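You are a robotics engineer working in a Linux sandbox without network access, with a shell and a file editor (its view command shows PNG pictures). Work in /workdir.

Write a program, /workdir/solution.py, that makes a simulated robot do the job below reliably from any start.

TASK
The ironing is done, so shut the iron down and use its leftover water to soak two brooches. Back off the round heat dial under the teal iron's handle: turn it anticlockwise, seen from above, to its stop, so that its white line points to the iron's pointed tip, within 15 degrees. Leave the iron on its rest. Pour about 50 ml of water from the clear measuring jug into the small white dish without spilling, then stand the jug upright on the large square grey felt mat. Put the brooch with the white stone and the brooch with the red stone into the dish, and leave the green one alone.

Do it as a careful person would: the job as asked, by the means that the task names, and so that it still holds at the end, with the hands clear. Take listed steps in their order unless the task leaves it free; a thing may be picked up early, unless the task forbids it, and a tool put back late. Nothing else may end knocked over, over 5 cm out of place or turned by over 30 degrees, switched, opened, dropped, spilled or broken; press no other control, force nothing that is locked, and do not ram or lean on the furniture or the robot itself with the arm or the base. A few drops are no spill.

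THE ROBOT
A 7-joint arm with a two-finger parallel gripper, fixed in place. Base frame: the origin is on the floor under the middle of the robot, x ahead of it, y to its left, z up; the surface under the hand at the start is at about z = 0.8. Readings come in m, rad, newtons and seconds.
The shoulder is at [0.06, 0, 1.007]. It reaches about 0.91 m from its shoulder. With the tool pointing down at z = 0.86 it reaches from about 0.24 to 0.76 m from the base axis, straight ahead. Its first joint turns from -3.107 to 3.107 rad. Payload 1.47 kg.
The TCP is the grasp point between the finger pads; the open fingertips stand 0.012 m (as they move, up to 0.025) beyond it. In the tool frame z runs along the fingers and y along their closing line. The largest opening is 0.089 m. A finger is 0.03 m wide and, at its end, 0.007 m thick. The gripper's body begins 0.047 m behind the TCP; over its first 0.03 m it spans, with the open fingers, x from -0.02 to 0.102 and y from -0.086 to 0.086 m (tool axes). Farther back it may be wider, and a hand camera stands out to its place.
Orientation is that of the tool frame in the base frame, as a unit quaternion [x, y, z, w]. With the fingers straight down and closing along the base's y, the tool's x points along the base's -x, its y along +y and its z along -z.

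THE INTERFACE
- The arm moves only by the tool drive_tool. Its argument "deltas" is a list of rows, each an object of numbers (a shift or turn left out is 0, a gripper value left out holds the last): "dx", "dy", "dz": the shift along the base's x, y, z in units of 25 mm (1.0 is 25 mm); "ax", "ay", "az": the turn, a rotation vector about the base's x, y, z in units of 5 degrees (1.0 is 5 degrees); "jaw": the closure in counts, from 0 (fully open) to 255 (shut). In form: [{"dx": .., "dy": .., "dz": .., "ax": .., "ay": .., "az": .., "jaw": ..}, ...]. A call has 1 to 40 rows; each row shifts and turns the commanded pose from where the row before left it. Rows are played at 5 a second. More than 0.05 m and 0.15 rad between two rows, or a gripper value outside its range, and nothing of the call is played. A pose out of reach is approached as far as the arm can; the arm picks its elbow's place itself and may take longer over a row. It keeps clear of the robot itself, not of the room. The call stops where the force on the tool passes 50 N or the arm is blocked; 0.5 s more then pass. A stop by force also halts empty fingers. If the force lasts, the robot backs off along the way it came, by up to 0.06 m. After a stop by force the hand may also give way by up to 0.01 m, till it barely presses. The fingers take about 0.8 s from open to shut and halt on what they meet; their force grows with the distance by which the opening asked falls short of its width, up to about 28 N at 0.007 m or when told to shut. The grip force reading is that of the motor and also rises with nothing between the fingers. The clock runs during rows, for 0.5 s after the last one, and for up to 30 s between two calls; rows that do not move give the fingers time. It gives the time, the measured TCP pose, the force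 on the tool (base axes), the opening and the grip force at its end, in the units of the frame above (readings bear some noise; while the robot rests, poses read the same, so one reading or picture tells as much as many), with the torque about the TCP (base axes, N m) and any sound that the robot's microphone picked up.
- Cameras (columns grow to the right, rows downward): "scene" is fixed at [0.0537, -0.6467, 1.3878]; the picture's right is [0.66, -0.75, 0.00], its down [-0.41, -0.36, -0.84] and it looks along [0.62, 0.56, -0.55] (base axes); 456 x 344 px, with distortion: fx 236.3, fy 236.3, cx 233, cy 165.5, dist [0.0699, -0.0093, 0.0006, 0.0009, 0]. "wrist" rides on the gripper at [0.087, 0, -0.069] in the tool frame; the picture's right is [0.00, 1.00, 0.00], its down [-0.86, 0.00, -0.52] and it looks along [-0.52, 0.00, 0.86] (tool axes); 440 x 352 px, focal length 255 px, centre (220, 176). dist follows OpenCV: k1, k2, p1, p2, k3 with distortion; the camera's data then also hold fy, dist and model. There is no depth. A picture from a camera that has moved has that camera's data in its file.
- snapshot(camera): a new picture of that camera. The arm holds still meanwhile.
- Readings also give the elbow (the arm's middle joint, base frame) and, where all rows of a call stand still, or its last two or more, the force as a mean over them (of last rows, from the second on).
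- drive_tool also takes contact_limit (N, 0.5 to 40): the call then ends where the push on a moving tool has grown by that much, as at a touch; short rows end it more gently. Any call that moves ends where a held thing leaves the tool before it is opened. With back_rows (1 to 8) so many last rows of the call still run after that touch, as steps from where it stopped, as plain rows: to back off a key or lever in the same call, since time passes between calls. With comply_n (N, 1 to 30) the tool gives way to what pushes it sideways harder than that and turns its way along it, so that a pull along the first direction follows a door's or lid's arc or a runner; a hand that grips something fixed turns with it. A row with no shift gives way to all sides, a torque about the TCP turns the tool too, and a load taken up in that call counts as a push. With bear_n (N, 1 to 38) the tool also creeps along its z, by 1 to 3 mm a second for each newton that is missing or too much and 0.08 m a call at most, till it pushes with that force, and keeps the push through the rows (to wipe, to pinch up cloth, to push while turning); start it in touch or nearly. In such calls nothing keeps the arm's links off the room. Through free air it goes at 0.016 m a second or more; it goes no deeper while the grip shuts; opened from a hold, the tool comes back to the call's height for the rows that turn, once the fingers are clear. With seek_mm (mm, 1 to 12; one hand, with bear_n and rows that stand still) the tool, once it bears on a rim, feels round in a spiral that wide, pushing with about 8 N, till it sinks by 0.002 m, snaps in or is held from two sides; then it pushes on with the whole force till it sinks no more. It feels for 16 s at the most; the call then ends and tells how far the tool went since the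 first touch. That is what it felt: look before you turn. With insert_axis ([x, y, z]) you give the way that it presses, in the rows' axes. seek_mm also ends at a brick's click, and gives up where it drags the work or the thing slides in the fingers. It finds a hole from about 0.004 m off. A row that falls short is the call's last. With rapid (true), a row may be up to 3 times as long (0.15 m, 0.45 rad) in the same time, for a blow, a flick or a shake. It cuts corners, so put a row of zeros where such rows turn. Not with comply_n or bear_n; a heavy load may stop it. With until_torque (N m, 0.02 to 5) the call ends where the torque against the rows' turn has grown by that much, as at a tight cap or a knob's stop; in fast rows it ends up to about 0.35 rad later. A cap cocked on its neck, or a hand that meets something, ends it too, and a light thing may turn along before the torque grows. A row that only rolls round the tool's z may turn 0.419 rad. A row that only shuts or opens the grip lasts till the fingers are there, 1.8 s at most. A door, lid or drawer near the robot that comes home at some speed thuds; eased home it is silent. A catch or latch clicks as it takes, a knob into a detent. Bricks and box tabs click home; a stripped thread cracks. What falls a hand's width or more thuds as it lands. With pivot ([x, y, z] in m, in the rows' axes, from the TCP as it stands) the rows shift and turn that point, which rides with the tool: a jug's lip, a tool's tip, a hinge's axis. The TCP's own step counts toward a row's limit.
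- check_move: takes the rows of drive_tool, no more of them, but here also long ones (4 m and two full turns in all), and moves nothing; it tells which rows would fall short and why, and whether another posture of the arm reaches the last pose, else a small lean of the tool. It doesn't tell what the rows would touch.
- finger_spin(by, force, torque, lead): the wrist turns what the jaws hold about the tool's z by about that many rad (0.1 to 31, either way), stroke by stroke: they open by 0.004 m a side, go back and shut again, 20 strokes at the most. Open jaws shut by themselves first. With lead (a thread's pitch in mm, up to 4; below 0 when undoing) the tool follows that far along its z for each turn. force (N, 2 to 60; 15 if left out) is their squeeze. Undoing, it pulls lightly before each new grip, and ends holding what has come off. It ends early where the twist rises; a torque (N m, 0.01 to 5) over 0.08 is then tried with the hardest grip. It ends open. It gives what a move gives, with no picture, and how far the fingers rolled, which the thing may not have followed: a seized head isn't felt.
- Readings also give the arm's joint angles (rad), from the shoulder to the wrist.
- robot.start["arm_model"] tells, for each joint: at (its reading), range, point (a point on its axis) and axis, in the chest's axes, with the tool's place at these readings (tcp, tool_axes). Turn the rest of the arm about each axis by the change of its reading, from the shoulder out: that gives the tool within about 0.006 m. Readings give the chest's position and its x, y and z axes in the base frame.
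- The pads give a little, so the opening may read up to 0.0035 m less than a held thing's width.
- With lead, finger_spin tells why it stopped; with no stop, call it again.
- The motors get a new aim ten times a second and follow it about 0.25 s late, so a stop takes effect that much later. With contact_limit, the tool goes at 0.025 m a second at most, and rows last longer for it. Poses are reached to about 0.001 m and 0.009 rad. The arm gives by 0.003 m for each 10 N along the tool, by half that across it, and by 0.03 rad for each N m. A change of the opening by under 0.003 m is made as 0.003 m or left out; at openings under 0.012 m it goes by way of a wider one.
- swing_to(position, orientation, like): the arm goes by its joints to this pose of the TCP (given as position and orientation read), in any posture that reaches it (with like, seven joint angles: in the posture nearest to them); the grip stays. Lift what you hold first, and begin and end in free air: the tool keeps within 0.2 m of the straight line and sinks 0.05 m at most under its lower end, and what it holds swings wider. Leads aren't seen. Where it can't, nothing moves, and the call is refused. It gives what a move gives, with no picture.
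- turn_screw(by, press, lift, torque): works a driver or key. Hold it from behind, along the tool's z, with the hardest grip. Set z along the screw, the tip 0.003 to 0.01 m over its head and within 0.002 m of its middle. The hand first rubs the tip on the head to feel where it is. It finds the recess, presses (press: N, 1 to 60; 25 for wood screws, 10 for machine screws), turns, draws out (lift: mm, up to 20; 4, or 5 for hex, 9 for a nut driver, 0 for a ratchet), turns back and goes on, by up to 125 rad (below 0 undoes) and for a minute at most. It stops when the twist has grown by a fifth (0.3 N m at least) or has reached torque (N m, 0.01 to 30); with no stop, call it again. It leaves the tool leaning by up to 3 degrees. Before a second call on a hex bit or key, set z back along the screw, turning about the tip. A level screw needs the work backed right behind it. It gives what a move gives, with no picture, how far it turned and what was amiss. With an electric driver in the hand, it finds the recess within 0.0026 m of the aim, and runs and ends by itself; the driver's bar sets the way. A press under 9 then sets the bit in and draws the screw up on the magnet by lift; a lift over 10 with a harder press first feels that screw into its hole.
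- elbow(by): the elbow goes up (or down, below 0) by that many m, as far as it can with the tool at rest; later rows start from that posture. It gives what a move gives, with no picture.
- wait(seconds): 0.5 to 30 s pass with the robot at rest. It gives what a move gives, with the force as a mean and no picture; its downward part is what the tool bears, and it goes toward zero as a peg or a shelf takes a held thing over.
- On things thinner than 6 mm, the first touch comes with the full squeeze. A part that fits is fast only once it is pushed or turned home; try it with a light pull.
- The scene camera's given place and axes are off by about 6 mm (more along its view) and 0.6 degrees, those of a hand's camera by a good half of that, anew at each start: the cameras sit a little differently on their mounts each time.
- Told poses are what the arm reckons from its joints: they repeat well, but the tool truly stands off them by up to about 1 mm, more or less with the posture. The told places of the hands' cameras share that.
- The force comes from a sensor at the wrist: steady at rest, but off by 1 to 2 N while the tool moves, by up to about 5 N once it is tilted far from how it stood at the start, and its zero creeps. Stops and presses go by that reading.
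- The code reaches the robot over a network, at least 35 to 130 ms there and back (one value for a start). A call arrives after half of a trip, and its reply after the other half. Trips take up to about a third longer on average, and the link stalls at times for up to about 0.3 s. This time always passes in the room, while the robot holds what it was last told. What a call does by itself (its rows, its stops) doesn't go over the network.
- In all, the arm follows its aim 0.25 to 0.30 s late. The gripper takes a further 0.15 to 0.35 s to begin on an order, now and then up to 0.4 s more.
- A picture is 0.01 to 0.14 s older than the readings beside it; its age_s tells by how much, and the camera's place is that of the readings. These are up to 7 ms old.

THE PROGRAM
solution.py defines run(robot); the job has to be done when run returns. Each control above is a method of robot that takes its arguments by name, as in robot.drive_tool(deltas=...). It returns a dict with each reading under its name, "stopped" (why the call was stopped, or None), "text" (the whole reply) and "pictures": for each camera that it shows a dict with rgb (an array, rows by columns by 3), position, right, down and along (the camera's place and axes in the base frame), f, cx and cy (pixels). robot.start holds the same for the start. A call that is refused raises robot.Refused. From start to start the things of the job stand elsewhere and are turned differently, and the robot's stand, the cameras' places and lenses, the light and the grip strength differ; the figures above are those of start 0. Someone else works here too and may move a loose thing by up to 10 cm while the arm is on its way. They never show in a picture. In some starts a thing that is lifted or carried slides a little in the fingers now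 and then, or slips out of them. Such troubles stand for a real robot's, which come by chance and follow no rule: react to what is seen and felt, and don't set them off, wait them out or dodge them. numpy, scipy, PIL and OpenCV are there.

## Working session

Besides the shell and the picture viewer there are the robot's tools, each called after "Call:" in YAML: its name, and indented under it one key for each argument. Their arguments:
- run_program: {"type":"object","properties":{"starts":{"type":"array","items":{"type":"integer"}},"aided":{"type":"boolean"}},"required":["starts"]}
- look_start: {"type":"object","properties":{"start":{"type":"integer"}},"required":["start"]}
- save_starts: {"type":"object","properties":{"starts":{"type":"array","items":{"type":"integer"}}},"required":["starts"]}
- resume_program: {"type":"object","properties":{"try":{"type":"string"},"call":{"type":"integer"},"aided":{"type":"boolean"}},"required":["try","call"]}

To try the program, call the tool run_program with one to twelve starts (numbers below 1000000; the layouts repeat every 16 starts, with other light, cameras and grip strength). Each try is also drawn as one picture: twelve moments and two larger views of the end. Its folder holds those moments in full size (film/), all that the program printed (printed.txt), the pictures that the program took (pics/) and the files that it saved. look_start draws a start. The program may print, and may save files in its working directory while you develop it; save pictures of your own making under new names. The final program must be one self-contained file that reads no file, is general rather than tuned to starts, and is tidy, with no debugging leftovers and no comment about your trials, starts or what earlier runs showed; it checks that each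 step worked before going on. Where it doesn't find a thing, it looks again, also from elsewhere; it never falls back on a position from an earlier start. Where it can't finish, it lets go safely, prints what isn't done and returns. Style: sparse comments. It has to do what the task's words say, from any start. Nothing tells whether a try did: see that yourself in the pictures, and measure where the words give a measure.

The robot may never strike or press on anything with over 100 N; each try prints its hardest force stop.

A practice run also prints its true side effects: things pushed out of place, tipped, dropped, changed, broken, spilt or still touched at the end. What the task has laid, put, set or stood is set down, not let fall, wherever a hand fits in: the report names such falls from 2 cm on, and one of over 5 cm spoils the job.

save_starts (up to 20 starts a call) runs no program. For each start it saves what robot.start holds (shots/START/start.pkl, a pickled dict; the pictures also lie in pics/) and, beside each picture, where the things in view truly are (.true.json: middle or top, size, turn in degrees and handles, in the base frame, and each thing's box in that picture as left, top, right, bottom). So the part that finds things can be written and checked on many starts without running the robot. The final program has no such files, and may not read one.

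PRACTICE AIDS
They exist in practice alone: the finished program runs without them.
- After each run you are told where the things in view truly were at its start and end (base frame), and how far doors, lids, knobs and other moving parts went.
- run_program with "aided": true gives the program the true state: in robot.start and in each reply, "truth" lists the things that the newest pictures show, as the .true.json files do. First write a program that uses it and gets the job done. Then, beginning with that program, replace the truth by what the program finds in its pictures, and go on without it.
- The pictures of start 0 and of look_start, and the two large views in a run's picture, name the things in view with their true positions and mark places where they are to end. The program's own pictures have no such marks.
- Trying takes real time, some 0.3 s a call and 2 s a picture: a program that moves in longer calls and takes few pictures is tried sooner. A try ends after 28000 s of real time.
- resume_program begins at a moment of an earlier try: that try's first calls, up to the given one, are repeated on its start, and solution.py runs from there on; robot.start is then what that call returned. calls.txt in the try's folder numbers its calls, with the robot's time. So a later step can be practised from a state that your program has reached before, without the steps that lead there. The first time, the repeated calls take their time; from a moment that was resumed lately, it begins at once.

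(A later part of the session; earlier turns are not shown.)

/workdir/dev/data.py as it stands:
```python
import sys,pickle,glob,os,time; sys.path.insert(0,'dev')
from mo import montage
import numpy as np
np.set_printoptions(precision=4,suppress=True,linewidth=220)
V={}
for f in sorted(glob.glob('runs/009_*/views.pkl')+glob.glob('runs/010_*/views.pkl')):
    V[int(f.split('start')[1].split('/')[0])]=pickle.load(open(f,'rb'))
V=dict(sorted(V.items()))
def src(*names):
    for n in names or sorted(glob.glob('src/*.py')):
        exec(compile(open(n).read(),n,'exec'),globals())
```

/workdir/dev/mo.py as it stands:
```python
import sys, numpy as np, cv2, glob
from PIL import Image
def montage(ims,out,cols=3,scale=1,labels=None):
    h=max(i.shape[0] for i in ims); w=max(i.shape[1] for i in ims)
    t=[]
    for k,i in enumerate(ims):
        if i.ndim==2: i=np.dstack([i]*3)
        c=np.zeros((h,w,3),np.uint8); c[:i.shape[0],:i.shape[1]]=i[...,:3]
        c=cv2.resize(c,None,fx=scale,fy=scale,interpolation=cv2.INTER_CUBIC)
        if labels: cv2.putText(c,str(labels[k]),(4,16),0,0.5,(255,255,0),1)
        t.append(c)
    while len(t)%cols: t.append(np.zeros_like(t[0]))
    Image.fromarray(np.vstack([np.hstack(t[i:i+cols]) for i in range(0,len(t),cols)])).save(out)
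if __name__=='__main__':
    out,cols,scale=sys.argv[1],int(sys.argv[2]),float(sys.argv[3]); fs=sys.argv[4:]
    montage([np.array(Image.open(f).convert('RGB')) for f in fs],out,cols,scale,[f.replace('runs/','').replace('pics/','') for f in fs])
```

```bash
cd /workdir; cat dev/wrap.py dev/base.py dev/lk.py dev/sm.py; ls runs | tail -40
```

```text
# ---- development logging
import time as _time, pickle as _pickle, traceback as _tb
np.set_printoptions(precision=4, suppress=True, linewidth=200)
_log = open("log.txt", "w")
_state = dict(depth=0, t=0.0, n=0, truth=None, looks=[], job=None)


def _short(v):
    if isinstance(v, Picture):
        return f"<pic {v.data.get('n')}>"
    if isinstance(v, np.ndarray):
        if v.shape == (3, 3):
            return f"R(x>{bearing(v[:, 0]):.0f},z{np.round(v[:, 2], 2)})"
        return str(v) if v.size < 10 else f"arr{v.shape}"
    if isinstance(v, (list, tuple)):
        if len(v) > 6:
            return f"[{len(v)}: ..{_short(v[-1])}]"
        return "(" + ", ".join(_short(x) for x in v) + ")"
    if isinstance(v, (float, np.floating)):
        return f"{v:.4g}"
    if callable(v):
        return "fn"
    return str(v)[:200]


def _say(*a):
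    print(f"{_state['n']:3d} {_state['t']:5.0f} " + " " * _state["depth"] + " ".join(x if isinstance(x, str) else _short(x) for x in a), file=_log, flush=True)


def _trace(owner, name, enter=False, args=True):
    f = owner[name] if isinstance(owner, dict) else getattr(owner, name)

    def g(*a, **k):
        shown = a if isinstance(owner, dict) else a[1:]
        if enter:
            _say(">", name, *shown)
        _state["depth"] += enter
        t = _time.process_time()
        try:
            r = f(*a, **k)
        finally:
            _state["depth"] -= enter
        _say("<" if enter else "-", name, *(shown if args and not enter else ()), "=", r, f"[{_time.process_time() - t:.1f}s]")
        return r
    if isinstance(owner, dict):
        owner[name] = g
    else:
        setattr(owner, name, g)


class _Spy:
    def __init__(self, robot):
        self._r, self.start, self.Refused = robot, robot.start, robot.Refused
        self.aided = "truth" in robot.start

    def __getattr__(self, name):
        def call(**k):
            _state["n"] += 1
            try:
                r = getattr(self._r, name)(**k)
            except self.Refused as e:
                _state.setdefault("replies", []).append((name, k, None))
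                _say("REFUSED", name, str(e)[:200])
                raise
            _state["t"] = r.get("time", _state["t"])
            _state.setdefault("replies", []).append((name, k, r))
            if name == "snapshot":
                for c, d in r["pictures"].items():
                    d["n"] = _state["n"]
                job = _state["job"]
                _state["looks"].append(dict(n=_state["n"], pics=r["pictures"], truth=r.get("truth"), mount=job.arm.mount, opening=job.arm.opening,
                                            pose=job.arm.pose, aim=job.arm.aim, hold=job.hold, dish=job.dish, jug=job.jug))
                if r.get("truth"):
                    items = [f"{t['name'].split()[-1]} {np.array(t.get('centre', t.get('top')))}" + "".join(f" {x}={t[x]}" for x in ('yaw', 'tilt', 'now') if x in t)
                             for t in r["truth"] if t["name"] in ("measuring jug", "trinket dish", "hijab brooch", "iron heat dial")]
                    new = [i for i in items if i not in _state.setdefault("told", set())]
                    _state["told"].update(new)
                    if new:
                        _say("  TRUTH:", "; ".join(new))
            elif name == "check_move":
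                if "would fall short" in r["text"]:
                    _say("  check:", r["text"][:300].replace("\n", " "))
            elif name != "swing_to" or r["stopped"]:
                _say(f"  {name}", len(k.get("deltas", ())), np.array(r["position"]), "F", np.round(r.get("mean force", r["wrist_force"]), 2), "T", np.round(r["torque"], 3),
                     f"w={r['grip_width']} {r['grip_force']}", str(r["stopped"] or "")[:70], str(r.get("heard") or ""))
            return r
        return call


for _n in "find_dish find_brooches find_iron find_dial find_mat find_jug jug_water dish_water calibrate".split():
    _trace(globals(), _n)
for _n in [n for n in vars(Job) if n in """survey see_dial turn_dial wind_dial see_jug take_jug lift_jug face_dish pour park_jug stand_jug take_brooch lay_in_dish soak retire
        reach_over tip lower_jug let_go seek_brooch dish_shows fill_dish""".split()]:
    _trace(Job, _n, True)
for _n in "way_to jug_stands read_poured".split():
    _trace(Job, _n)
_fit_marks, _read = fit_marks, Job.read_poured


def _read2(self, *a):
    r = _read(self, *a)
    _say("water", self.water, "trim", self.trim, "overlap", self.overlap())
    _state.setdefault("poured", []).append(round(float(r)))
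    return r


Job.read_poured = _read2


def fit_marks(picture, marks, jug, pinched, play, blur):
    pose, fit = _fit_marks(picture, marks, jug, pinched, play, blur)
    d = compose(inverse(jug), pose)
    _say("- marks", picture, f"fit {fit:.2f} tilt {tilt_of(pose):.2f} at pinch {np.round((d[0] + d[1] @ pinched - pinched) * 1e3, 1)} turn",
         np.round(np.degrees(turn_between(np.eye(3), d[1])), 2), f"pinch {bearing(pinched):.0f} z {pinched[2]:.4f}")
    return pose, fit


_trace(Arm, "travel")
_init, _run = Job.__init__, run


def _new_init(self, robot):
    _init(self, robot)
    _state["job"] = self


Job.__init__ = _new_init


def run(robot):
    try:
        _run(_Spy(robot))
    except Exception:
        _say(_tb.format_exc())
        print(_tb.format_exc()[-600:])
    finally:
        _pickle.dump(_state["looks"], open("looks.pkl", "wb"))
        _pickle.dump((robot.start, _state.get("replies")), open("replies.pkl", "wb"))
        print("calls", _state["n"], "time", _state["t"], "poured", _state.get("poured"))
exec(open('dev/data.py').read()); src()
def loadrun(r):
    L=pickle.load(open(f'runs/{r}/looks.pkl','rb')); return [l for l in L if 'wrist' in l['pics']]
P=lambda l: Picture(l['pics']['wrist'],l['mount'],l['opening'])
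def tj(l): return next((t for t in l['truth'] if t['name']=='measuring jug'),None)
def tpose(T,z): return at_height(np.array(T['centre'])-0.0148*heading(T['yaw']),z),rot_z(T['yaw']+180)
# python3 dev/lk.py run cols scale n...   montage of the looks of a run
import sys,pickle,glob; sys.path.insert(0,'dev')
from mo import montage
r=glob.glob('runs/'+sys.argv[1]+'*')[0]
L=pickle.load(open(r+'/looks.pkl','rb'))
ns=[int(a) for a in sys.argv[4:]]
L=[l for l in L if not ns or l['n'] in ns]
montage([list(l['pics'].values())[0]['rgb'] for l in L],'out/a.png',int(sys.argv[2]),float(sys.argv[3]),[l['n'] for l in L])
import re,sys,glob
for r in sys.argv[1:]:
  for d in sorted(glob.glob('runs/'+r+'*')):
    out=[]; maxF=0
    for l in open(d+'/log.txt'):
        m=re.match(r'\s*(\d+)\s+(\d+)\s+([<>-]) (\w+)(.*)',l)
        f=re.search(r' F \[(.*?)\]',l)
        if f: maxF=max(maxF,sum(float(x)**2 for x in f.group(1).split())**.5)
        if 'REFUSED' in l: out.append('REF')
        if 'check:' in l: out.append('chk')
        if not m: continue
        n,t,k,name,rest=m.groups(); res=rest.split('= ')[-1].split(' [')[0] if '= ' in rest else ''
        if k=='<' and name in('wind_dial','lift_jug','take_brooch','dish_shows','seek_brooch','stand_jug','fill_dish'): out.append(f"{name.split('_')[0]}{'+' if res=='True' else '-'}")
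        if k=='-' and name=='jug_stands': out.append('js'+'+-'[res!='True'])
        if k=='-' and name=='way_to' and res=='None': out.append('noway')
        if k=='-' and name=='travel' and res=='False': out.append('notrav')
        if k=='>' and name in('see_jug','see_dial','tip','face_dish','let_go'): out.append(name)
        if k=='>' and name in('turn_dial','pour','park_jug','soak','retire'): out.append(f'|{n}')
    print(d[5:],f'F{maxF:.0f}',' '.join(out))
017_start40
017_start41
017_start45
017_start46
018_start48
018_start49
018_start50
018_start51
018_start52
018_start53
018_start54
018_start55
018_start56
018_start57
018_start58
018_start59
019_start64
019_start67
019_start68
019_start70
019_start71
019_start73
019_start75
019_start76
019_start77
019_start78
019_start79
019_start91
020_start80
020_start81
020_start82
020_start83
020_start84
020_start85
020_start86
020_start87
020_start88
020_start89
020_start90
020_start92
```

```bash
cd /workdir; cat dev/data.py; grep -n "soak" -A200 runs/020_start87/log.txt | sed -n 1,5p; awk '$1>=130' runs/020_start87/log.txt | cut -c1-220 | head -70
```

```text
import sys,pickle,glob,os,time; sys.path.insert(0,'dev')
from mo import montage
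import numpy as np
np.set_printoptions(precision=4,suppress=True,linewidth=220)
V={}
for f in sorted(glob.glob('runs/009_*/views.pkl')+glob.glob('runs/010_*/views.pkl')):
    V[int(f.split('start')[1].split('/')[0])]=pickle.load(open(f,'rb'))
V=dict(sorted(V.items()))
def src(*names):
    for n in names or sorted(glob.glob('src/*.py')):
        exec(compile(open(n).read(),n,'exec'),globals())
159: 94   188 > soak white
160- 94   188  > take_brooch white
161- 95   190     drive_tool 2 [ 0.5913 -0.2728  1.012 ] F [ 0.24 -0.15 -1.01] T [0.04 0.07 0.01] w=0.046 0.0  
162- 95   190   > reach_over white
163- 97   194    - travel ([0.6922 0.073  0.9078], R(x>7,z[ 0.21  0.02 -0.98])) [ 0.115   0.4632  0.      1.655   0.      0.8139 -0.0002] = True [0.0s]
130   246     drive_tool 4 [0.5225 0.095  0.8628] F [ 0.4 -0.3 -0.5] T [0.05 0.05 0.02] w=0.0465 0.1  
131   247     drive_tool 6 [0.522  0.095  0.8413] F [ 0.5 -0.5 -0.5] T [0.09 0.05 0.02] w=0.0465 0.1  
132   250     drive_tool 13 [0.5221 0.095  0.8375] F [ 0.  -0.2  0. ] T [ 0.05 -0.03  0.01] w=0.0465 0.2 stopped in row 9: the force on the tool changed by as much as was aske 
133   250     drive_tool 2 [0.5219 0.0951 0.8387] F [ 0.  -0.7 -0.6] T [ 0.11 -0.02  0.03] w=0.0465 0.0  
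134   253     drive_tool 2 [0.522  0.0951 0.8392] F [-0.05 -0.63 -0.26] T [ 0.09 -0.02  0.02] w=0.0312 28.0  
135   255     drive_tool 8 [0.5224 0.0954 0.867 ] F [ 0.3 -0.7 -0.6] T [0.11 0.02 0.02] w=0.0312 27.2  
135   255  < take_brooch = True [0.4s]
135   255  > lay_in_dish
135   255   > face_dish fn fn
136   255    - way_to ([0.2559 0.1094 0.844 ], R(x>176,z[0. 0. 1.])) 0.012 = [63: ..([0.2559 0.1094 0.844 ], R(x>176,z[0. 0. 1.]))] [0.0s]
137   261      drive_tool 32 [0.4082 0.1057 0.8691] F [ 0.4  0.  -1. ] T [0.04 0.05 0.01] w=0.0 17.5 stopped in row 29: the held thing left the tool; the commanded pose is 
138   263      wait 0 [0.4085 0.1057 0.8691] F [ 0.36 -0.06 -1.22] T [0.05 0.04 0.01] w=0.0 17.0  
139   264    drive_tool 2 [0.4085 0.1057 0.8691] F [ 0.35 -0.06 -1.21] T [0.03 0.03 0.01] w=0.0 17.4  
140   266    drive_tool 10 [0.4052 0.0902 0.9424] F [ 0.   0.  -1.1] T [0.03 0.   0.  ] w=0.0 17.6  
140   266  > take_brooch red
141   268     drive_tool 2 [0.4052 0.0903 0.9425] F [ 0.03  0.03 -1.03] T [ 0.03 -0.01  0.  ] w=0.046 0.0  
141   268   > reach_over red
142   270    - travel ([0.4135 0.1018 0.8958], R(x>16,z[ 0.2   0.06 -0.98])) [ 0.2803 -0.3847 -0.      2.7054 -0.0001  0.6114 -0.0002] = True [0.0s]
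142   270   < reach_over = (16.07, 12, [-0.0038 -0.0011 -0.    ]) [0.1s]
143   270     TRUTH: brooch [0.396 0.105 0.805] yaw=-175.0 tilt=180
143   270   - find_brooches <pic 143> fn 0.8 = ((white, [0.2477 0.0941 0.8   ], 3.41)) [0.2s]
143   270   > seek_brooch red
144   272    - travel ([0.4082 0.1003 0.951 ], R(x>16,z[ 0.27  0.08 -0.96])) = True [0.0s]
145   272    - find_brooches <pic 145> fn 0.8 = ((white, [0.2528 0.0942 0.8   ], 3.457)) [0.2s]
146   274    - travel ([0.3891 0.0663 0.946 ], R(x>61,z[ 0.25  0.45 -0.86])) = True [0.0s]
147   274    - find_brooches <pic 147> fn 0.8 = () [0.2s]
147   274    - travel ([0.3445 0.1046 0.937 ], R(x>-4,z[ 0.66 -0.05 -0.75])) = False [0.0s]
148   276    - travel ([0.3677 0.0096 0.9592], R(x>66,z[ 0.32  0.71 -0.63])) = True [0.0s]
149   276    - find_brooches <pic 149> fn 0.8 = ((white, [0.2583 0.0999 0.8   ], 3.521)) [0.2s]
150   280    - travel ([0.4289 0.1    1.1728], R(x>0,z[ 0.09  0.   -1.  ])) = True [0.0s]
151   280    - find_brooches <pic 151> fn 0.8 = ((white, [0.2578 0.095  0.8   ], 3.416)) [0.1s]
152   281    - travel ([ 0.5214 -0.12    1.176 ], R(x>0,z[ 0.52  0.   -0.86])) = True [0.0s]
153   281    - find_brooches <pic 153> fn 0.8 = ((green, [ 0.7455 -0.1873  0.812 ], 2.279)) [0.2s]
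154   285    - travel ([0.5014 0.31   1.176 ], R(x>0,z[ 0.52  0.   -0.86])) = True [0.0s]
155   285    - find_brooches <pic 155> fn 0.8 = () [0.2s]
156   286    - travel ([0.4542 0.36   1.1465], R(x>0,z[ 0.33  0.   -0.94])) = True [0.0s]
157   286    - find_brooches <pic 157> fn 0.8 = () [0.1s]
158   288    - travel ([0.5636 0.36   1.1242], R(x>0,z[ 0.66  0.   -0.75])) = True [0.0s]
159   288    - find_brooches <pic 159> fn 0.8 = () [0.2s]
160   291    - travel ([ 0.3938 -0.2     1.1353], R(x>0,z[ 0.16  0.   -0.99])) = True [0.0s]
161   291    - find_brooches <pic 161> fn 0.8 = () [0.2s]
162   293    - travel ([ 0.6378 -0.05    1.1075], R(x>0,z[ 0.63  0.   -0.78])) = True [0.0s]
163   293    - find_brooches <pic 163> fn 0.8 = ((green, [ 0.7502 -0.1924  0.8   ], 3.549)) [0.2s]
164   296    - travel ([0.4968 0.08   1.1179], R(x>0,z[ 0.36  0.   -0.93])) = True [0.0s]
165   296    - find_brooches <pic 165> fn 0.8 = () [0.2s]
165   296   < seek_brooch = False [2.1s]
165   296 > let_go
166   297    drive_tool 2 [0.497  0.0797 1.1174] F [ 0.08 -0.51 -0.34] T [ 0.09 -0.01  0.04] w=0.058 0.0  
167   300    drive_tool 12 [0.4751 0.0798 1.1746] F [ 0.  -0.9 -0.9] T [ 0.14 -0.06  0.05] w=0.0585 0.1  
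167   300  > retire
168   301   - travel ([0.4289 0.1    1.1728], R(x>0,z[ 0.09  0.   -1.  ])) = True [0.0s]
168   301  < retire = None [0.0s]
168   301 < let_go = None [0.0s]
```

```bash
cd /workdir; python3 dev/lk.py 020_start87 2 2 143 145 && cp out/a.png out/b.png;  python3 dev/lk.py 020_start85 2 2 128 136
```

```text
(no output)
```

View /workdir/out/b.png

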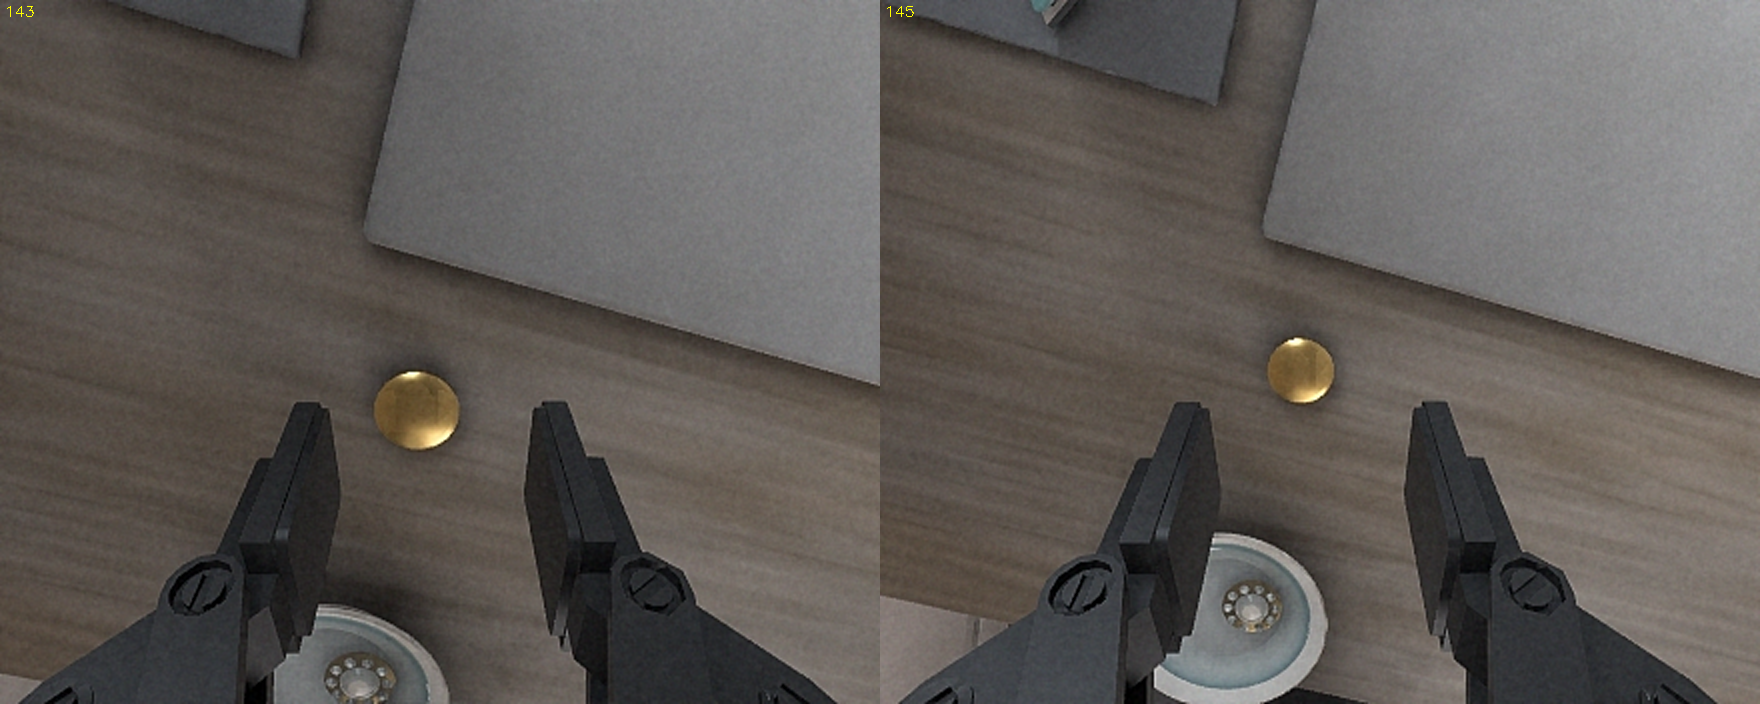

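View /workdir/out/a.png

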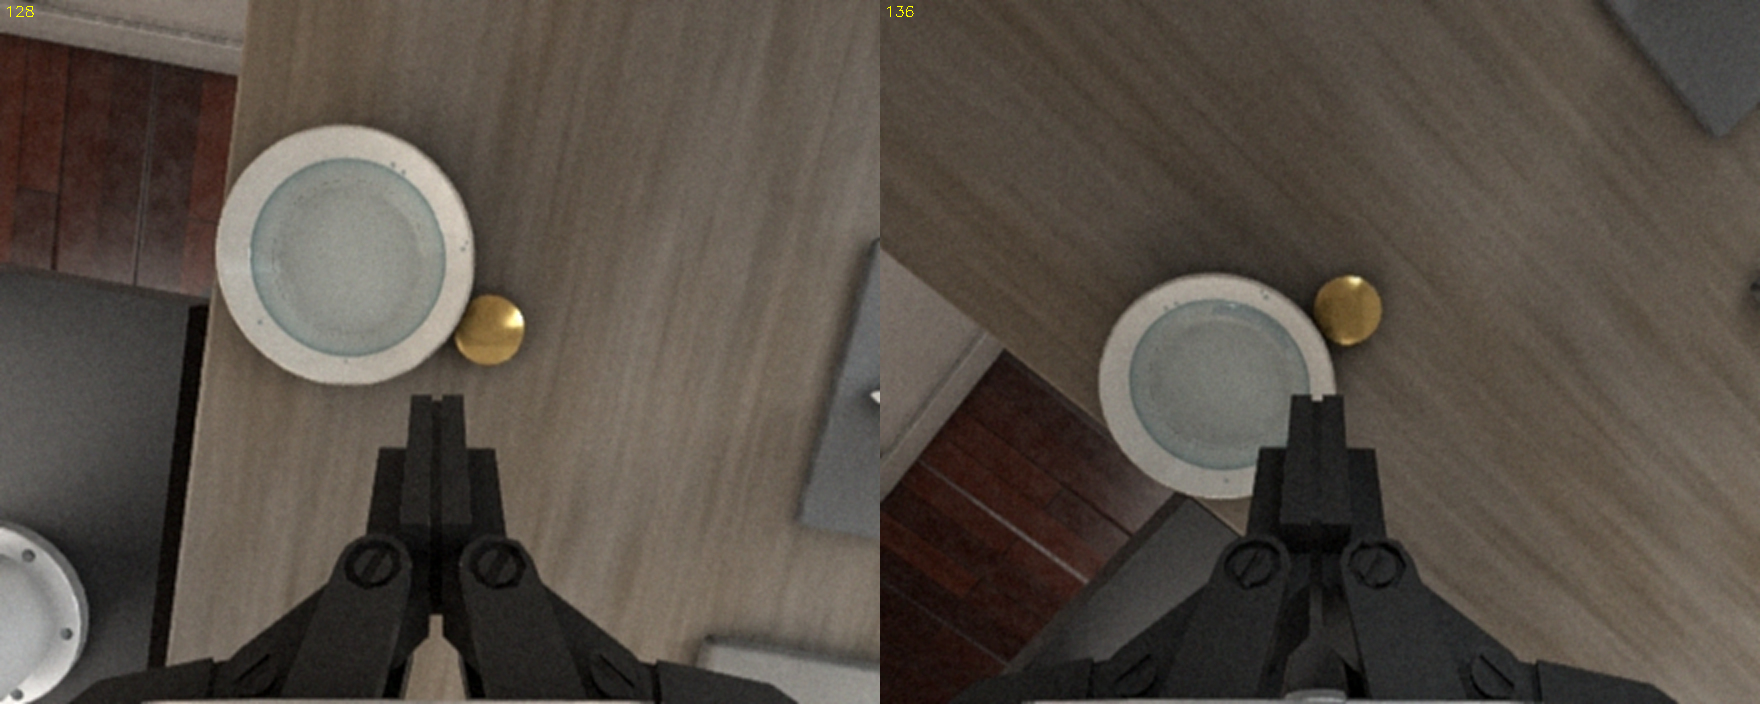

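```bash
cd /workdir; for s in 80 85 82 86; do echo == $s; awk '/> soak white/{f=1} f' runs/020_start$s/log.txt | grep -v "travel\|reach_over\|way_to" | cut -c1-190 | head -64; done
```

```text
== 80
131   261 > soak white
131   261  > take_brooch white
132   262     drive_tool 2 [ 0.6288 -0.1962  1.0266] F [-0.17 -0.62 -0.04] T [ 0.1  -0.02 -0.01] w=0.0459 0.1  
134   265   - find_brooches <pic 134> fn 0.812 = ((red, [0.5431 0.059  0.812 ], 3.6)) [0.2s]
134   265   > seek_brooch white
136   267    - find_brooches <pic 136> fn 0.812 = ((red, [0.5433 0.059  0.812 ], 3.604)) [0.2s]
138   270    - find_brooches <pic 138> fn 0.812 = ((red, [0.5438 0.0593 0.812 ], 3.611), (white, [0.7166 0.0393 0.812 ], 3.557)) [0.2s]
138   270   < seek_brooch = True [0.4s]
138   270  < take_brooch = False [0.7s]
138   270  > take_brooch white
139   271     drive_tool 2 [0.5278 0.0509 0.9576] F [-0.4  -0.45 -0.05] T [ 0.06 -0.04  0.01] w=0.0459 0.0  
141   274   - find_brooches <pic 141> fn 0.812 = ((red, [0.5427 0.0581 0.812 ], 3.668), (white, [0.713  0.0395 0.812 ], 3.632)) [0.2s]
142   275     drive_tool 4 [0.7131 0.0391 0.8605] F [-0.4 -0.4  0.4] T [ 0.06 -0.06  0.  ] w=0.0459 0.1  
143   277     drive_tool 6 [0.7137 0.0396 0.84  ] F [-0.2 -0.6  0.1] T [ 0.09 -0.03  0.01] w=0.0459 0.2  
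144   279     drive_tool 13 [0.7136 0.0396 0.8366] F [-0.4 -0.4  1.2] T [ 0.05 -0.01  0.  ] w=0.0459 0.2 stopped in row 8: the force on the tool changed by as much as was aske 
145   280     drive_tool 2 [0.7131 0.0396 0.8377] F [-0.2 -0.5  0.2] T [ 0.08 -0.03  0.01] w=0.0459 0.1  
146   282     drive_tool 2 [0.7131 0.0395 0.8377] F [-0.27 -0.54  0.24] T [ 0.06 -0.05  0.  ] w=0.0 22.8  
147   283     drive_tool 2 [0.7128 0.0394 0.8378] F [-0.29 -0.48  0.28] T [ 0.09 -0.05  0.01] w=0.0456 0.1  
148   285     drive_tool 6 [0.7129 0.0395 0.9061] F [-0.3 -0.5  0.2] T [ 0.08 -0.05  0.  ] w=0.0459 0.0  
148   285  < take_brooch = False [0.4s]
148   285  > take_brooch white
149   286     drive_tool 2 [0.7129 0.0395 0.9057] F [-0.3  -0.56  0.16] T [ 0.08 -0.04  0.01] w=0.0459 0.0  
151   287     TRUTH: brooch [0.779 0.019 0.817] yaw=-96.0 tilt=0
151   287   - find_brooches <pic 151> fn 0.812 = ((red, [0.5423 0.0583 0.812 ], 3.648), (white, [0.7807 0.0182 0.812 ], 3.604)) [0.2s]
151   287  < take_brooch = False [0.4s]
151   287  > take_brooch white
152   288     drive_tool 2 [0.7128 0.0395 0.9057] F [-0.3  -0.57  0.17] T [ 0.09 -0.04  0.  ] w=0.0459 0.1  
154   290   - find_brooches <pic 154> fn 0.812 = ((white, [0.7794 0.0187 0.812 ], 3.601)) [0.2s]
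155   292     drive_tool 4 [0.7793 0.019  0.8607] F [-0.3 -0.6  0.4] T [ 0.1  -0.04  0.01] w=0.0456 0.2  
156   293     drive_tool 6 [0.7794 0.0189 0.8392] F [-0.3 -0.7  0.2] T [ 0.1  -0.05  0.01] w=0.0456 0.0  
157   296     drive_tool 13 [0.7799 0.019  0.8366] F [-0.5 -0.5  1.3] T [ 0.05 -0.02  0.  ] w=0.0459 0.4 stopped in row 9: the force on the tool changed by as much as was aske 
158   297     drive_tool 2 [0.7795 0.0189 0.8374] F [-0.4 -0.6  0.1] T [ 0.09 -0.05  0.01] w=0.0459 0.0  
159   298     drive_tool 2 [0.7798 0.0191 0.8381] F [-0.37 -0.82  0.55] T [ 0.07 -0.06  0.02] w=0.0315 28.4  
160   300     drive_tool 7 [0.7794 0.0187 0.865 ] F [-0.1 -0.5  0. ] T [ 0.08 -0.01  0.  ] w=0.0315 27.6  
160   300  < take_brooch = True [0.4s]
160   300  > lay_in_dish
160   300   > face_dish fn fn
162   306      drive_tool 26 [ 0.5142 -0.0553  0.8901] F [-0.4 -0.5  0.5] T [ 0.07 -0.04  0.  ] w=0.0315 27.9  
163   312      drive_tool 25 [ 0.2708 -0.1266  0.8712] F [-0.4 -0.3  0.1] T [ 0.05 -0.05 -0.01] w=0.0 19.8 stopped in row 25: the held thing left the tool; the commanded pose is 
164   313      wait 0 [ 0.2707 -0.1264  0.8712] F [-0.36 -0.45  0.17] T [ 0.07 -0.05 -0.01] w=0.0 20.3  
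165   314    drive_tool 2 [ 0.2707 -0.1264  0.8712] F [-0.37 -0.45  0.18] T [ 0.06 -0.05 -0.01] w=0.0 20.2  
166   317    drive_tool 10 [ 0.2726 -0.1344  0.9455] F [-0.4 -0.5  0.3] T [ 0.07 -0.06 -0.01] w=0.0 20.0  
166   317  > dish_shows 1
167   317     TRUTH: brooch [ 0.265 -0.121  0.813] yaw=134.0 tilt=180
167   317   - find_dish <pic 167> fn = ([ 0.2683 -0.125   0.824 ], 2.638) [0.1s]
169   320   - find_dish <pic 169> fn = ([ 0.2688 -0.1251  0.824 ], 2.001) [0.1s]
171   325   - find_dish <pic 171> fn = ([ 0.2676 -0.1255  0.824 ], 2.193) [0.1s]
172   325   REFUSED swing_to it found no way there; nothing moved
174   326   REFUSED swing_to it found no way there; nothing moved
175   326   REFUSED swing_to it found no way there; nothing moved
177   328   REFUSED swing_to it found no way there; nothing moved
178   328   REFUSED swing_to it found no way there; nothing moved
180   330   REFUSED swing_to it found no way there; nothing moved
180   330  < dish_shows = False [0.6s]
180   330  > seek_brooch white
181   330   REFUSED swing_to it found no way there; nothing moved
183   332   REFUSED swing_to it found no way there; nothing moved
184   332   REFUSED swing_to it found no way there; nothing moved
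186   334   REFUSED swing_to it found no way there; nothing moved
187   334   REFUSED swing_to it found no way there; nothing moved
189   337   REFUSED swing_to it found no way there; nothing moved
190   337   REFUSED swing_to it found no way there; nothing moved
192   339   REFUSED swing_to it found no way there; nothing moved
193   339   REFUSED swing_to it found no way there; nothing moved
== 85
111   232 > soak white
111   232  > take_brooch white
112   234     drive_tool 2 [ 0.5268 -0.2688  1.0185] F [-0.39  0.38 -0.1 ] T [-0.05 -0.05  0.  ] w=0.046 0.0  
115   239   - find_brooches <pic 115> fn 0.812 = ((white, [0.7067 0.0386 0.812 ], 3.629)) [0.2s]
116   240     drive_tool 4 [0.7082 0.0388 0.8643] F [-1.8 -1.4 -0.8] T [ 0.19 -0.29  0.09] w=0.046 0.0  
117   242     drive_tool 6 [0.708  0.0386 0.8435] F [-2.  -1.4 -0.5] T [ 0.2  -0.31  0.08] w=0.046 0.1  
118   244     drive_tool 13 [0.7079 0.0387 0.8398] F [-1.6 -1.4  0.2] T [ 0.16 -0.26  0.09] w=0.046 0.4 stopped in row 7: the force on the tool changed by as much as was aske 
119   246     drive_tool 2 [0.7079 0.0383 0.8407] F [-1.6 -1.4 -0.6] T [ 0.18 -0.24  0.09] w=0.046 0.2  
120   247     drive_tool 2 [0.7081 0.0382 0.8412] F [-1.75 -1.39 -0.32] T [ 0.18 -0.26  0.09] w=0.0316 20.8  
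121   249     drive_tool 7 [0.7079 0.0392 0.8687] F [-1.7 -1.4 -0.7] T [ 0.19 -0.26  0.08] w=0.0316 20.9  
121   249  < take_brooch = True [0.4s]
121   249  > lay_in_dish
121   249   > face_dish fn fn
123   255      drive_tool 22 [0.4876 0.1479 0.8706] F [-1.2 -1.9  0.3] T [ 0.25 -0.16  0.  ] w=0.0316 21.1  
124   258      drive_tool 22 [0.3112 0.2343 0.8723] F [-0.2 -1.1  0.7] T [ 0.11 -0.04 -0.02] w=0.0 17.2 stopped in row 12: the held thing left the tool; the commanded pose is 
125   259      wait 0 [0.3112 0.2343 0.8724] F [-0.19 -1.05  0.67] T [ 0.11 -0.04 -0.02] w=0.0 17.3  
126   260    drive_tool 2 [0.3112 0.2343 0.8724] F [-0.18 -1.03  0.66] T [ 0.1  -0.05 -0.04] w=0.0 17.1  
127   263    drive_tool 10 [0.3171 0.2043 0.9404] F [-0.7 -1.1  0.6] T [ 0.12 -0.11 -0.06] w=0.0 17.0  
127   263  > dish_shows 1
128   263     TRUTH: brooch [0.333 0.237 0.805] yaw=153.0 tilt=180
128   263   - find_dish <pic 128> fn = ([0.2671 0.2561 0.824 ], 2.446) [0.1s]
130   266   - find_dish <pic 130> fn = ([0.2678 0.2562 0.824 ], 1.813) [0.1s]
132   269   - find_dish <pic 132> fn = ([0.2673 0.2563 0.824 ], 1.904) [0.1s]
134   271   - find_dish <pic 134> fn = ([0.2675 0.2552 0.824 ], 2.01) [0.1s]
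134   271  < dish_shows = False [0.8s]
134   271  > seek_brooch white
136   275   - find_brooches <pic 136> fn 0.8 = () [0.1s]
138   278   - find_brooches <pic 138> fn 0.8 = () [0.1s]
140   279   - find_brooches <pic 140> fn 0.8 = () [0.1s]
142   283   - find_brooches <pic 142> fn 0.8 = ((red, [0.5372 0.0574 0.812 ], 1.497)) [0.1s]
144   285   - find_brooches <pic 144> fn 0.8 = ((red, [0.5382 0.0548 0.812 ], 2.107), (green, [ 0.7661 -0.2238  0.812 ], 1.609)) [0.2s]
146   288   - find_brooches <pic 146> fn 0.8 = ((red, [0.5355 0.059  0.812 ], 1.623)) [0.2s]
148   289   - find_brooches <pic 148> fn 0.8 = ((red, [0.5365 0.0584 0.812 ], 1.807)) [0.1s]
150   291   - find_brooches <pic 150> fn 0.8 = ((red, [0.5364 0.058  0.812 ], 1.907)) [0.1s]
152   294   - find_brooches <pic 152> fn 0.8 = ((red, [0.5363 0.0563 0.812 ], 2.026)) [0.2s]
154   297   - find_brooches <pic 154> fn 0.8 = ((green, [ 0.7707 -0.2294  0.8   ], 3.571)) [0.2s]
156   300   - find_brooches <pic 156> fn 0.8 = ((red, [0.5367 0.0572 0.8   ], 3.499)) [0.2s]
156   300  < seek_brooch = False [1.9s]
156   300 < soak = None [3.2s]
156   300 > soak red
156   300  > take_brooch red
157   302     drive_tool 2 [0.4973 0.0803 1.1177] F [-1.27 -1.03 -0.65] T [ 0.14 -0.2   0.06] w=0.0464 0.1  
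159   304   - find_brooches <pic 159> fn 0.812 = ((red, [0.5358 0.0589 0.812 ], 3.593)) [0.2s]
160   305     drive_tool 4 [0.5377 0.0576 0.8642] F [-1.1 -0.8 -0.8] T [ 0.08 -0.2   0.09] w=0.0464 0.1  
161   307     drive_tool 6 [0.5379 0.0576 0.8435] F [-1.5 -0.4 -0.9] T [ 0.03 -0.25  0.07] w=0.0464 0.0  
162   309     drive_tool 13 [0.5378 0.058  0.8397] F [-1.6 -0.6 -0.3] T [ 0.04 -0.24  0.07] w=0.0464 0.1 stopped in row 7: the force on the tool changed by as much as was aske 
163   310     drive_tool 2 [0.5376 0.058  0.8406] F [-1.2 -0.6 -0.7] T [ 0.06 -0.21  0.07] w=0.0464 0.1  
164   312     drive_tool 2 [0.5379 0.058  0.8414] F [-1.34 -0.56 -0.43] T [ 0.06 -0.19  0.07] w=0.0308 20.7  
165   314     drive_tool 7 [0.5376 0.058  0.8687] F [-1.8 -0.6 -1. ] T [ 0.06 -0.3   0.08] w=0.0308 21.3  
165   314  < take_brooch = True [0.4s]
165   314  > lay_in_dish
165   314   > face_dish fn fn
167   321      drive_tool 28 [0.4028 0.1586 0.8942] F [-1.5 -1.9 -0.1] T [ 0.26 -0.2   0.02] w=0.0308 20.8  
168   328      drive_tool 27 [0.2669 0.257  0.8722] F [-0.1 -0.9  0.5] T [ 0.09 -0.02 -0.02] w=0.0308 21.3  
169   328      TRUTH: brooch [0.267 0.255 0.848] yaw=44.0 tilt=0
169   328    - find_dish <pic 169> fn = ([0.267  0.2563 0.824 ], 1.352) [0.1s]
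169   328   < face_dish = <pic 169> [0.8s]
170   329     drive_tool 2 [0.2709 0.2437 0.8667] F [-0.1 -0.6  0.5] T [ 0.06 -0.03 -0.01] w=0.0308 20.1  
171   332     drive_tool 13 [0.2716 0.244  0.842 ] F [ 0.2 -0.9  0.7] T [0.08 0.01 0.  ] w=0.0308 20.8  
172   334     drive_tool 2 [0.2715 0.244  0.842 ] F [ 0.19 -0.85  0.74] T [0.08 0.01 0.  ] w=0.0376 0.1  
173   336     drive_tool 10 [0.2824 0.2156 0.9105] F [ 0.  -0.6  0.7] T [ 0.04 -0.02 -0.02] w=0.0376 0.0  
173   336  < lay_in_dish = [0.2725 0.2419 0.8132] [0.8s]
173   336  > dish_shows 2
174   336     TRUTH: brooch [0.272 0.241 0.813] yaw=43.0 tilt=0
== 82
120   253 > soak white
120   253  > take_brooch white
121   255     drive_tool 2 [ 0.4813 -0.1642  1.0265] F [-0.34 -0.08  0.67] T [ 0.03 -0.05  0.  ] w=0.0461 0.0  
124   258   - find_brooches <pic 124> fn 0.812 = ((white, [0.6508 0.0914 0.812 ], 3.617)) [0.2s]
125   260     drive_tool 4 [0.652  0.0915 0.8636] F [0.  0.2 1. ] T [-0.04  0.05 -0.01] w=0.0461 0.1  
126   262     drive_tool 6 [0.6524 0.0915 0.8431] F [0.  0.3 0.6] T [-0.04  0.02 -0.02] w=0.0461 0.0  
127   265     drive_tool 13 [0.6524 0.0915 0.8396] F [0.1 0.3 1.5] T [-0.05  0.03 -0.01] w=0.0461 0.1 stopped in row 9: the force on the tool changed by as much as was aske 
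128   266     drive_tool 2 [0.6523 0.0914 0.8403] F [-0.3  0.5  0.6] T [-0.07 -0.02 -0.04] w=0.0461 0.1  
129   267     drive_tool 2 [0.6524 0.0912 0.8422] F [-0.75 -0.02  2.08] T [ 0.   -0.01 -0.01] w=0.0304 28.4  
130   269     drive_tool 7 [0.6521 0.092  0.8686] F [0.  0.2 0.6] T [-0.02  0.02 -0.01] w=0.0292 28.0  
130   269  < take_brooch = True [0.4s]
130   269  > lay_in_dish
130   269   > face_dish fn fn
132   275      drive_tool 35 [0.3916 0.285  0.872 ] F [0.1 0.4 1.1] T [-0.13  0.01 -0.01] w=0.0 20.8 stopped in row 26: the held thing left the tool; the commanded pose is 
133   277      wait 0 [0.3915 0.2851 0.8718] F [0.02 0.71 1.  ] T [-0.17  0.01 -0.02] w=0.0 20.8  
134   278    drive_tool 2 [0.3915 0.2851 0.8718] F [0.05 0.72 1.  ] T [-0.17  0.02 -0.01] w=0.0 21.2  
135   280    drive_tool 10 [0.3801 0.2574 0.9405] F [-0.2  0.5  0.4] T [-0.09 -0.04 -0.03] w=0.0 21.5  
135   280  > dish_shows 1
136   280     TRUTH: brooch [0.422 0.293 0.805] yaw=33.0 tilt=0
136   280   - find_dish <pic 136> fn = ([0.3467 0.3163 0.824 ], 2.394) [0.1s]
138   283   - find_dish <pic 138> fn = ([0.3475 0.3157 0.824 ], 1.893) [0.1s]
140   286   - find_dish <pic 140> fn = ([0.3465 0.3161 0.824 ], 2.019) [0.1s]
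142   291   - find_dish <pic 142> fn = ([0.3476 0.3158 0.824 ], 1.999) [0.1s]
142   291  < dish_shows = False [0.8s]
142   291  > seek_brooch white
144   294   - find_brooches <pic 144> fn 0.8 = ((white, [0.4232 0.2936 0.8   ], 3.613), (red, [0.4856 0.0968 0.8   ], 3.433)) [0.1s]
144   294  < seek_brooch = True [0.2s]
144   294  > take_brooch white
145   296     drive_tool 2 [0.3912 0.2836 0.951 ] F [0.06 0.3  0.97] T [-0.08  0.02 -0.01] w=0.0456 0.0  
147   298   - find_brooches <pic 147> fn 0.8 = ((white, [0.4227 0.2933 0.8   ], 3.591)) [0.1s]
148   300     drive_tool 4 [0.4241 0.2926 0.8521] F [-0.1  0.5  1. ] T [-0.03  0.03 -0.02] w=0.0456 0.0  
149   302     drive_tool 6 [0.4238 0.2932 0.8307] F [0.2 0.2 1. ] T [ 0.01  0.08 -0.01] w=0.0456 0.1  
150   304     drive_tool 13 [0.4238 0.2934 0.8279] F [-0.1  0.1  1.1] T [0.03 0.02 0.01] w=0.0456 0.1 stopped in row 6: the force on the tool changed by as much as was aske 
151   305     drive_tool 2 [0.4239 0.2934 0.8289] F [-0.1 -0.1  0.9] T [0.04 0.03 0.01] w=0.0456 0.0  
152   307     drive_tool 2 [0.424  0.2935 0.8291] F [-0.05  0.01  1.45] T [0.06 0.03 0.01] w=0.032 27.8  
153   310     drive_tool 10 [0.4238 0.2931 0.8683] F [0.  0.2 0.4] T [-0.01  0.02 -0.02] w=0.032 27.4  
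153   310  < take_brooch = True [0.3s]
153   310  > lay_in_dish
153   310   > face_dish fn fn
155   317      drive_tool 30 [0.4032 0.1156 0.87  ] F [-0.2 -0.3  1.3] T [0.04 0.04 0.02] w=0.032 27.8  
156   323      drive_tool 29 [0.3476 0.3169 0.8723] F [0.11 0.12 1.34] T [-0.11  0.02  0.  ] w=0.032 27.6  
157   323      TRUTH: brooch [0.347 0.315 0.849] yaw=131.0 tilt=0
157   323    - find_dish <pic 157> fn = ([0.3468 0.316  0.824 ], 1.5) [0.1s]
157   323   < face_dish = <pic 157> [0.5s]
158   324     drive_tool 2 [0.3432 0.3022 0.8675] F [-0.5  0.4  1.1] T [-0.13 -0.06 -0.04] w=0.032 27.6  
159   328     drive_tool 13 [0.3434 0.3018 0.8427] F [-0.2  0.2  0.8] T [-0.08 -0.02 -0.01] w=0.032 27.4  
160   329     drive_tool 2 [0.3434 0.3017 0.8427] F [-0.17  0.12  0.92] T [-0.09 -0.01 -0.01] w=0.0384 0.2  
161   332     drive_tool 10 [0.3368 0.2727 0.911 ] F [-0.3  0.1  0.9] T [-0.08 -0.05 -0.03] w=0.0384 0.1  
161   332  < lay_in_dish = [0.3436 0.3007 0.8139] [0.5s]
161   332  > dish_shows 1
162   332   - find_dish <pic 162> fn = ([0.3469 0.3159 0.824 ], 2.165) [0.1s]
162   332  < dish_shows = True [0.2s]
162   332 < soak = None [2.5s]
162   332 > soak red
162   332  > take_brooch red
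163   333     drive_tool 2 [0.337  0.2728 0.9111] F [-0.38  0.11  0.96] T [-0.09 -0.04 -0.03] w=0.0456 0.1  
165   336   - find_brooches <pic 165> fn 0.812 = ((red, [0.4807 0.1108 0.812 ], 3.59)) [0.2s]
166   338     drive_tool 4 [0.482  0.1104 0.8639] F [-0.1  0.3  1.2] T [-0.01  0.05 -0.02] w=0.0456 0.1  
167   340     drive_tool 6 [0.4819 0.1107 0.8436] F [-0.5  0.   1. ] T [ 0.03 -0.01  0.01] w=0.0456 0.0  
168   342     drive_tool 13 [0.4818 0.1108 0.8393] F [-0.3  0.2  2.3] T [ 0.    0.07 -0.01] w=0.0456 0.0 stopped in row 7: the force on the tool changed by as much as was aske 
169   342     drive_tool 2 [0.4815 0.1109 0.8403] F [-0.1  0.1  1.6] T [0.02 0.07 0.  ] w=0.0456 0.0  
170   344     drive_tool 2 [0.4817 0.111  0.8405] F [-0.07  0.19  1.38] T [0.02 0.07 0.  ] w=0.0 21.8  
171   346     drive_tool 2 [0.4817 0.1109 0.8406] F [-0.03  0.12  1.25] T [ 0.    0.06 -0.01] w=0.0464 0.0  
172   348     drive_tool 6 [0.4825 0.1103 0.9096] F [-0.2  0.4  1.2] T [-0.02  0.04 -0.02] w=0.0464 0.1  
== 86
112   221 > soak white
112   221  > take_brooch white
113   223     drive_tool 2 [ 0.5111 -0.2393  1.0166] F [ 0.34 -0.23  0.22] T [0.04 0.04 0.01] w=0.0461 0.0  
116   228   - find_brooches <pic 116> fn 0.812 = ((white, [0.6863 0.0746 0.812 ], 3.631)) [0.2s]
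117   229     drive_tool 4 [0.6918 0.0757 0.8624] F [ 0.5 -0.3  0.3] T [0.04 0.08 0.02] w=0.0461 0.0  
118   231     drive_tool 6 [0.692  0.0753 0.8414] F [ 0.4 -0.3  0.6] T [0.04 0.08 0.03] w=0.0461 0.0  
119   234     drive_tool 13 [0.6921 0.0755 0.838 ] F [ 0.5 -0.4  1.4] T [0.06 0.1  0.02] w=0.0461 0.0 stopped in row 8: the force on the tool changed by as much as was aske 
120   234     drive_tool 2 [0.692  0.0755 0.8392] F [ 0.4 -0.4  0.6] T [0.05 0.06 0.02] w=0.0461 0.1  
121   236     drive_tool 2 [0.6921 0.0756 0.8393] F [ 0.32 -0.27  0.59] T [0.03 0.05 0.02] w=0.0 22.4  
122   238     drive_tool 2 [0.6921 0.0754 0.8395] F [ 0.4  -0.35  0.62] T [0.04 0.08 0.03] w=0.0461 0.1  
123   240     drive_tool 6 [0.692  0.0757 0.9077] F [ 0.5 -0.3  0.4] T [0.04 0.08 0.02] w=0.0461 0.0  
123   240  < take_brooch = False [0.4s]
123   240  > take_brooch white
124   241     drive_tool 2 [0.692  0.0756 0.9076] F [ 0.43 -0.27  0.51] T [0.05 0.05 0.02] w=0.0461 0.2  
126   242     TRUTH: brooch [ 0.71  -0.022  0.817] yaw=-84.0 tilt=0
126   242   - find_brooches <pic 126> fn 0.812 = ((white, [ 0.7099 -0.0229  0.812 ], 3.628)) [0.2s]
126   242  < take_brooch = False [0.3s]
126   242  > take_brooch white
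127   243     drive_tool 2 [0.692  0.0756 0.9076] F [ 0.45 -0.26  0.52] T [0.02 0.07 0.02] w=0.0461 0.1  
129   244   - find_brooches <pic 129> fn 0.812 = ((white, [ 0.7103 -0.0226  0.812 ], 3.624)) [0.2s]
130   246     drive_tool 4 [ 0.7161 -0.0232  0.8629] F [ 0.5 -0.3  0.5] T [0.04 0.09 0.02] w=0.0461 0.0  
131   248     drive_tool 6 [ 0.7162 -0.0232  0.8421] F [ 0.4 -0.3  0.5] T [0.03 0.07 0.02] w=0.0461 0.0  
132   250     drive_tool 13 [ 0.7162 -0.0231  0.8381] F [ 0.4 -0.3  1.5] T [0.01 0.09 0.02] w=0.0461 0.3 stopped in row 9: the force on the tool changed by as much as was aske 
133   251     drive_tool 2 [ 0.7161 -0.0231  0.8388] F [ 0.5 -0.3  0.6] T [0.05 0.09 0.02] w=0.0461 0.0  
134   252     drive_tool 2 [ 0.7161 -0.0231  0.8394] F [ 0.48 -0.55  1.07] T [0.02 0.07 0.02] w=0.0317 27.7  
135   254     drive_tool 7 [ 0.7158 -0.023   0.8669] F [ 0.5 -0.2  0.3] T [0.03 0.07 0.01] w=0.0317 28.2  
135   254  < take_brooch = True [0.4s]
135   254  > lay_in_dish
135   254   > face_dish fn fn
137   260      drive_tool 25 [0.4783 0.1445 0.8686] F [ 0.1 -0.4  0.5] T [0.04 0.02 0.02] w=0.0317 27.7  
138   266      drive_tool 24 [0.2559 0.3007 0.8703] F [ 0.18 -0.41  0.37] T [0.02 0.04 0.03] w=0.0317 28.0  
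139   266      TRUTH: brooch [0.253 0.296 0.848] yaw=-25.0 tilt=0
139   266    - find_dish <pic 139> fn = ([0.254  0.2966 0.824 ], 1.534) [0.1s]
139   266   < face_dish = <pic 139> [0.2s]
140   267     drive_tool 2 [0.2493 0.2894 0.8647] F [ 0.  -0.3  0.5] T [ 0.01 -0.01  0.02] w=0.0317 27.9  
141   270     drive_tool 13 [0.2494 0.2893 0.8408] F [ 0.  -0.5  0.4] T [0.05 0.   0.02] w=0.0317 27.6  
142   271     drive_tool 2 [0.2495 0.2893 0.8408] F [ 0.02 -0.49  0.45] T [0.06 0.   0.03] w=0.0391 0.1  
143   274     drive_tool 10 [0.2404 0.2757 0.9139] F [ 0.1 -0.4  0.4] T [0.04 0.01 0.02] w=0.0391 0.1  
143   274  < lay_in_dish = [0.2461 0.2845 0.8135] [0.2s]
143   274  > dish_shows 1
144   274     TRUTH: brooch [0.247 0.284 0.813] yaw=-23.0 tilt=0
144   274   - find_dish <pic 144> fn = ([0.2537 0.2966 0.824 ], 2.14) [0.1s]
144   274  < dish_shows = True [0.2s]
144   274 < soak = None [1.6s]
144   274 > soak red
144   274  > take_brooch red
145   275     drive_tool 2 [0.2404 0.2758 0.9138] F [ 0.02 -0.31  0.45] T [0.02 0.   0.01] w=0.0461 0.0  
147   278   - find_brooches <pic 147> fn 0.812 = ((red, [0.5169 0.0947 0.812 ], 3.611)) [0.2s]
148   280     drive_tool 4 [0.5232 0.0956 0.863 ] F [ 0.6 -0.4  0.6] T [0.05 0.09 0.03] w=0.0461 0.1  
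149   282     drive_tool 6 [0.5228 0.096  0.842 ] F [ 0.4 -0.2  0.5] T [0.02 0.06 0.02] w=0.0461 0.0  
150   284     drive_tool 13 [0.5228 0.0958 0.838 ] F [ 0.7 -0.3  1.3] T [0.04 0.09 0.02] w=0.0461 0.2 stopped in row 7: the force on the tool changed by as much as was aske 
151   285     drive_tool 2 [0.5227 0.096  0.839 ] F [ 0.5 -0.2  0.6] T [0.02 0.08 0.03] w=0.0461 0.0  
152   287     drive_tool 2 [0.5228 0.0958 0.8414] F [-0.53 -0.3   2.77] T [0.07 0.16 0.05] w=0.03 28.2  
153   288     drive_tool 7 [0.5234 0.0963 0.8629] F [ 0.4 -0.3  1. ] T [0.04 0.07 0.03] w=0.0 18.7 stopped in row 6: the held thing left the tool; the commanded pose is  
154   290     wait 0 [0.5231 0.0964 0.8633] F [ 0.48 -0.31  0.5 ] T [0.02 0.07 0.02] w=0.0 18.5  
155   291    drive_tool 2 [0.5231 0.0964 0.8633] F [ 0.48 -0.33  0.5 ] T [0.04 0.09 0.03] w=0.0 18.3  
156   293    drive_tool 10 [0.5078 0.0935 0.9365] F [ 0.4 -0.3  0.6] T [0.03 0.08 0.02] w=0.0 18.8  
156   293  > take_brooch red
157   295     drive_tool 2 [0.5077 0.0932 0.9364] F [ 0.52 -0.21  0.55] T [0.02 0.08 0.02] w=0.0456 0.1  
159   296     TRUTH: brooch [0.519 0.097 0.817] yaw=-98.0 tilt=0
159   296   - find_brooches <pic 159> fn 0.812 = ((red, [0.5182 0.0966 0.812 ], 3.615)) [0.2s]
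160   298     drive_tool 4 [0.5242 0.0982 0.8626] F [ 0.4 -0.2  0.7] T [0.02 0.07 0.02] w=0.0456 0.1  
161   300     drive_tool 6 [0.5237 0.098  0.8418] F [ 0.4 -0.2  0.7] T [0.03 0.08 0.02] w=0.0456 0.1  
162   302     drive_tool 13 [0.5239 0.0978 0.8378] F [ 0.4 -0.3  1.7] T [0.05 0.08 0.03] w=0.0456 0.1 stopped in row 8: the force on the tool changed by as much as was aske 
```

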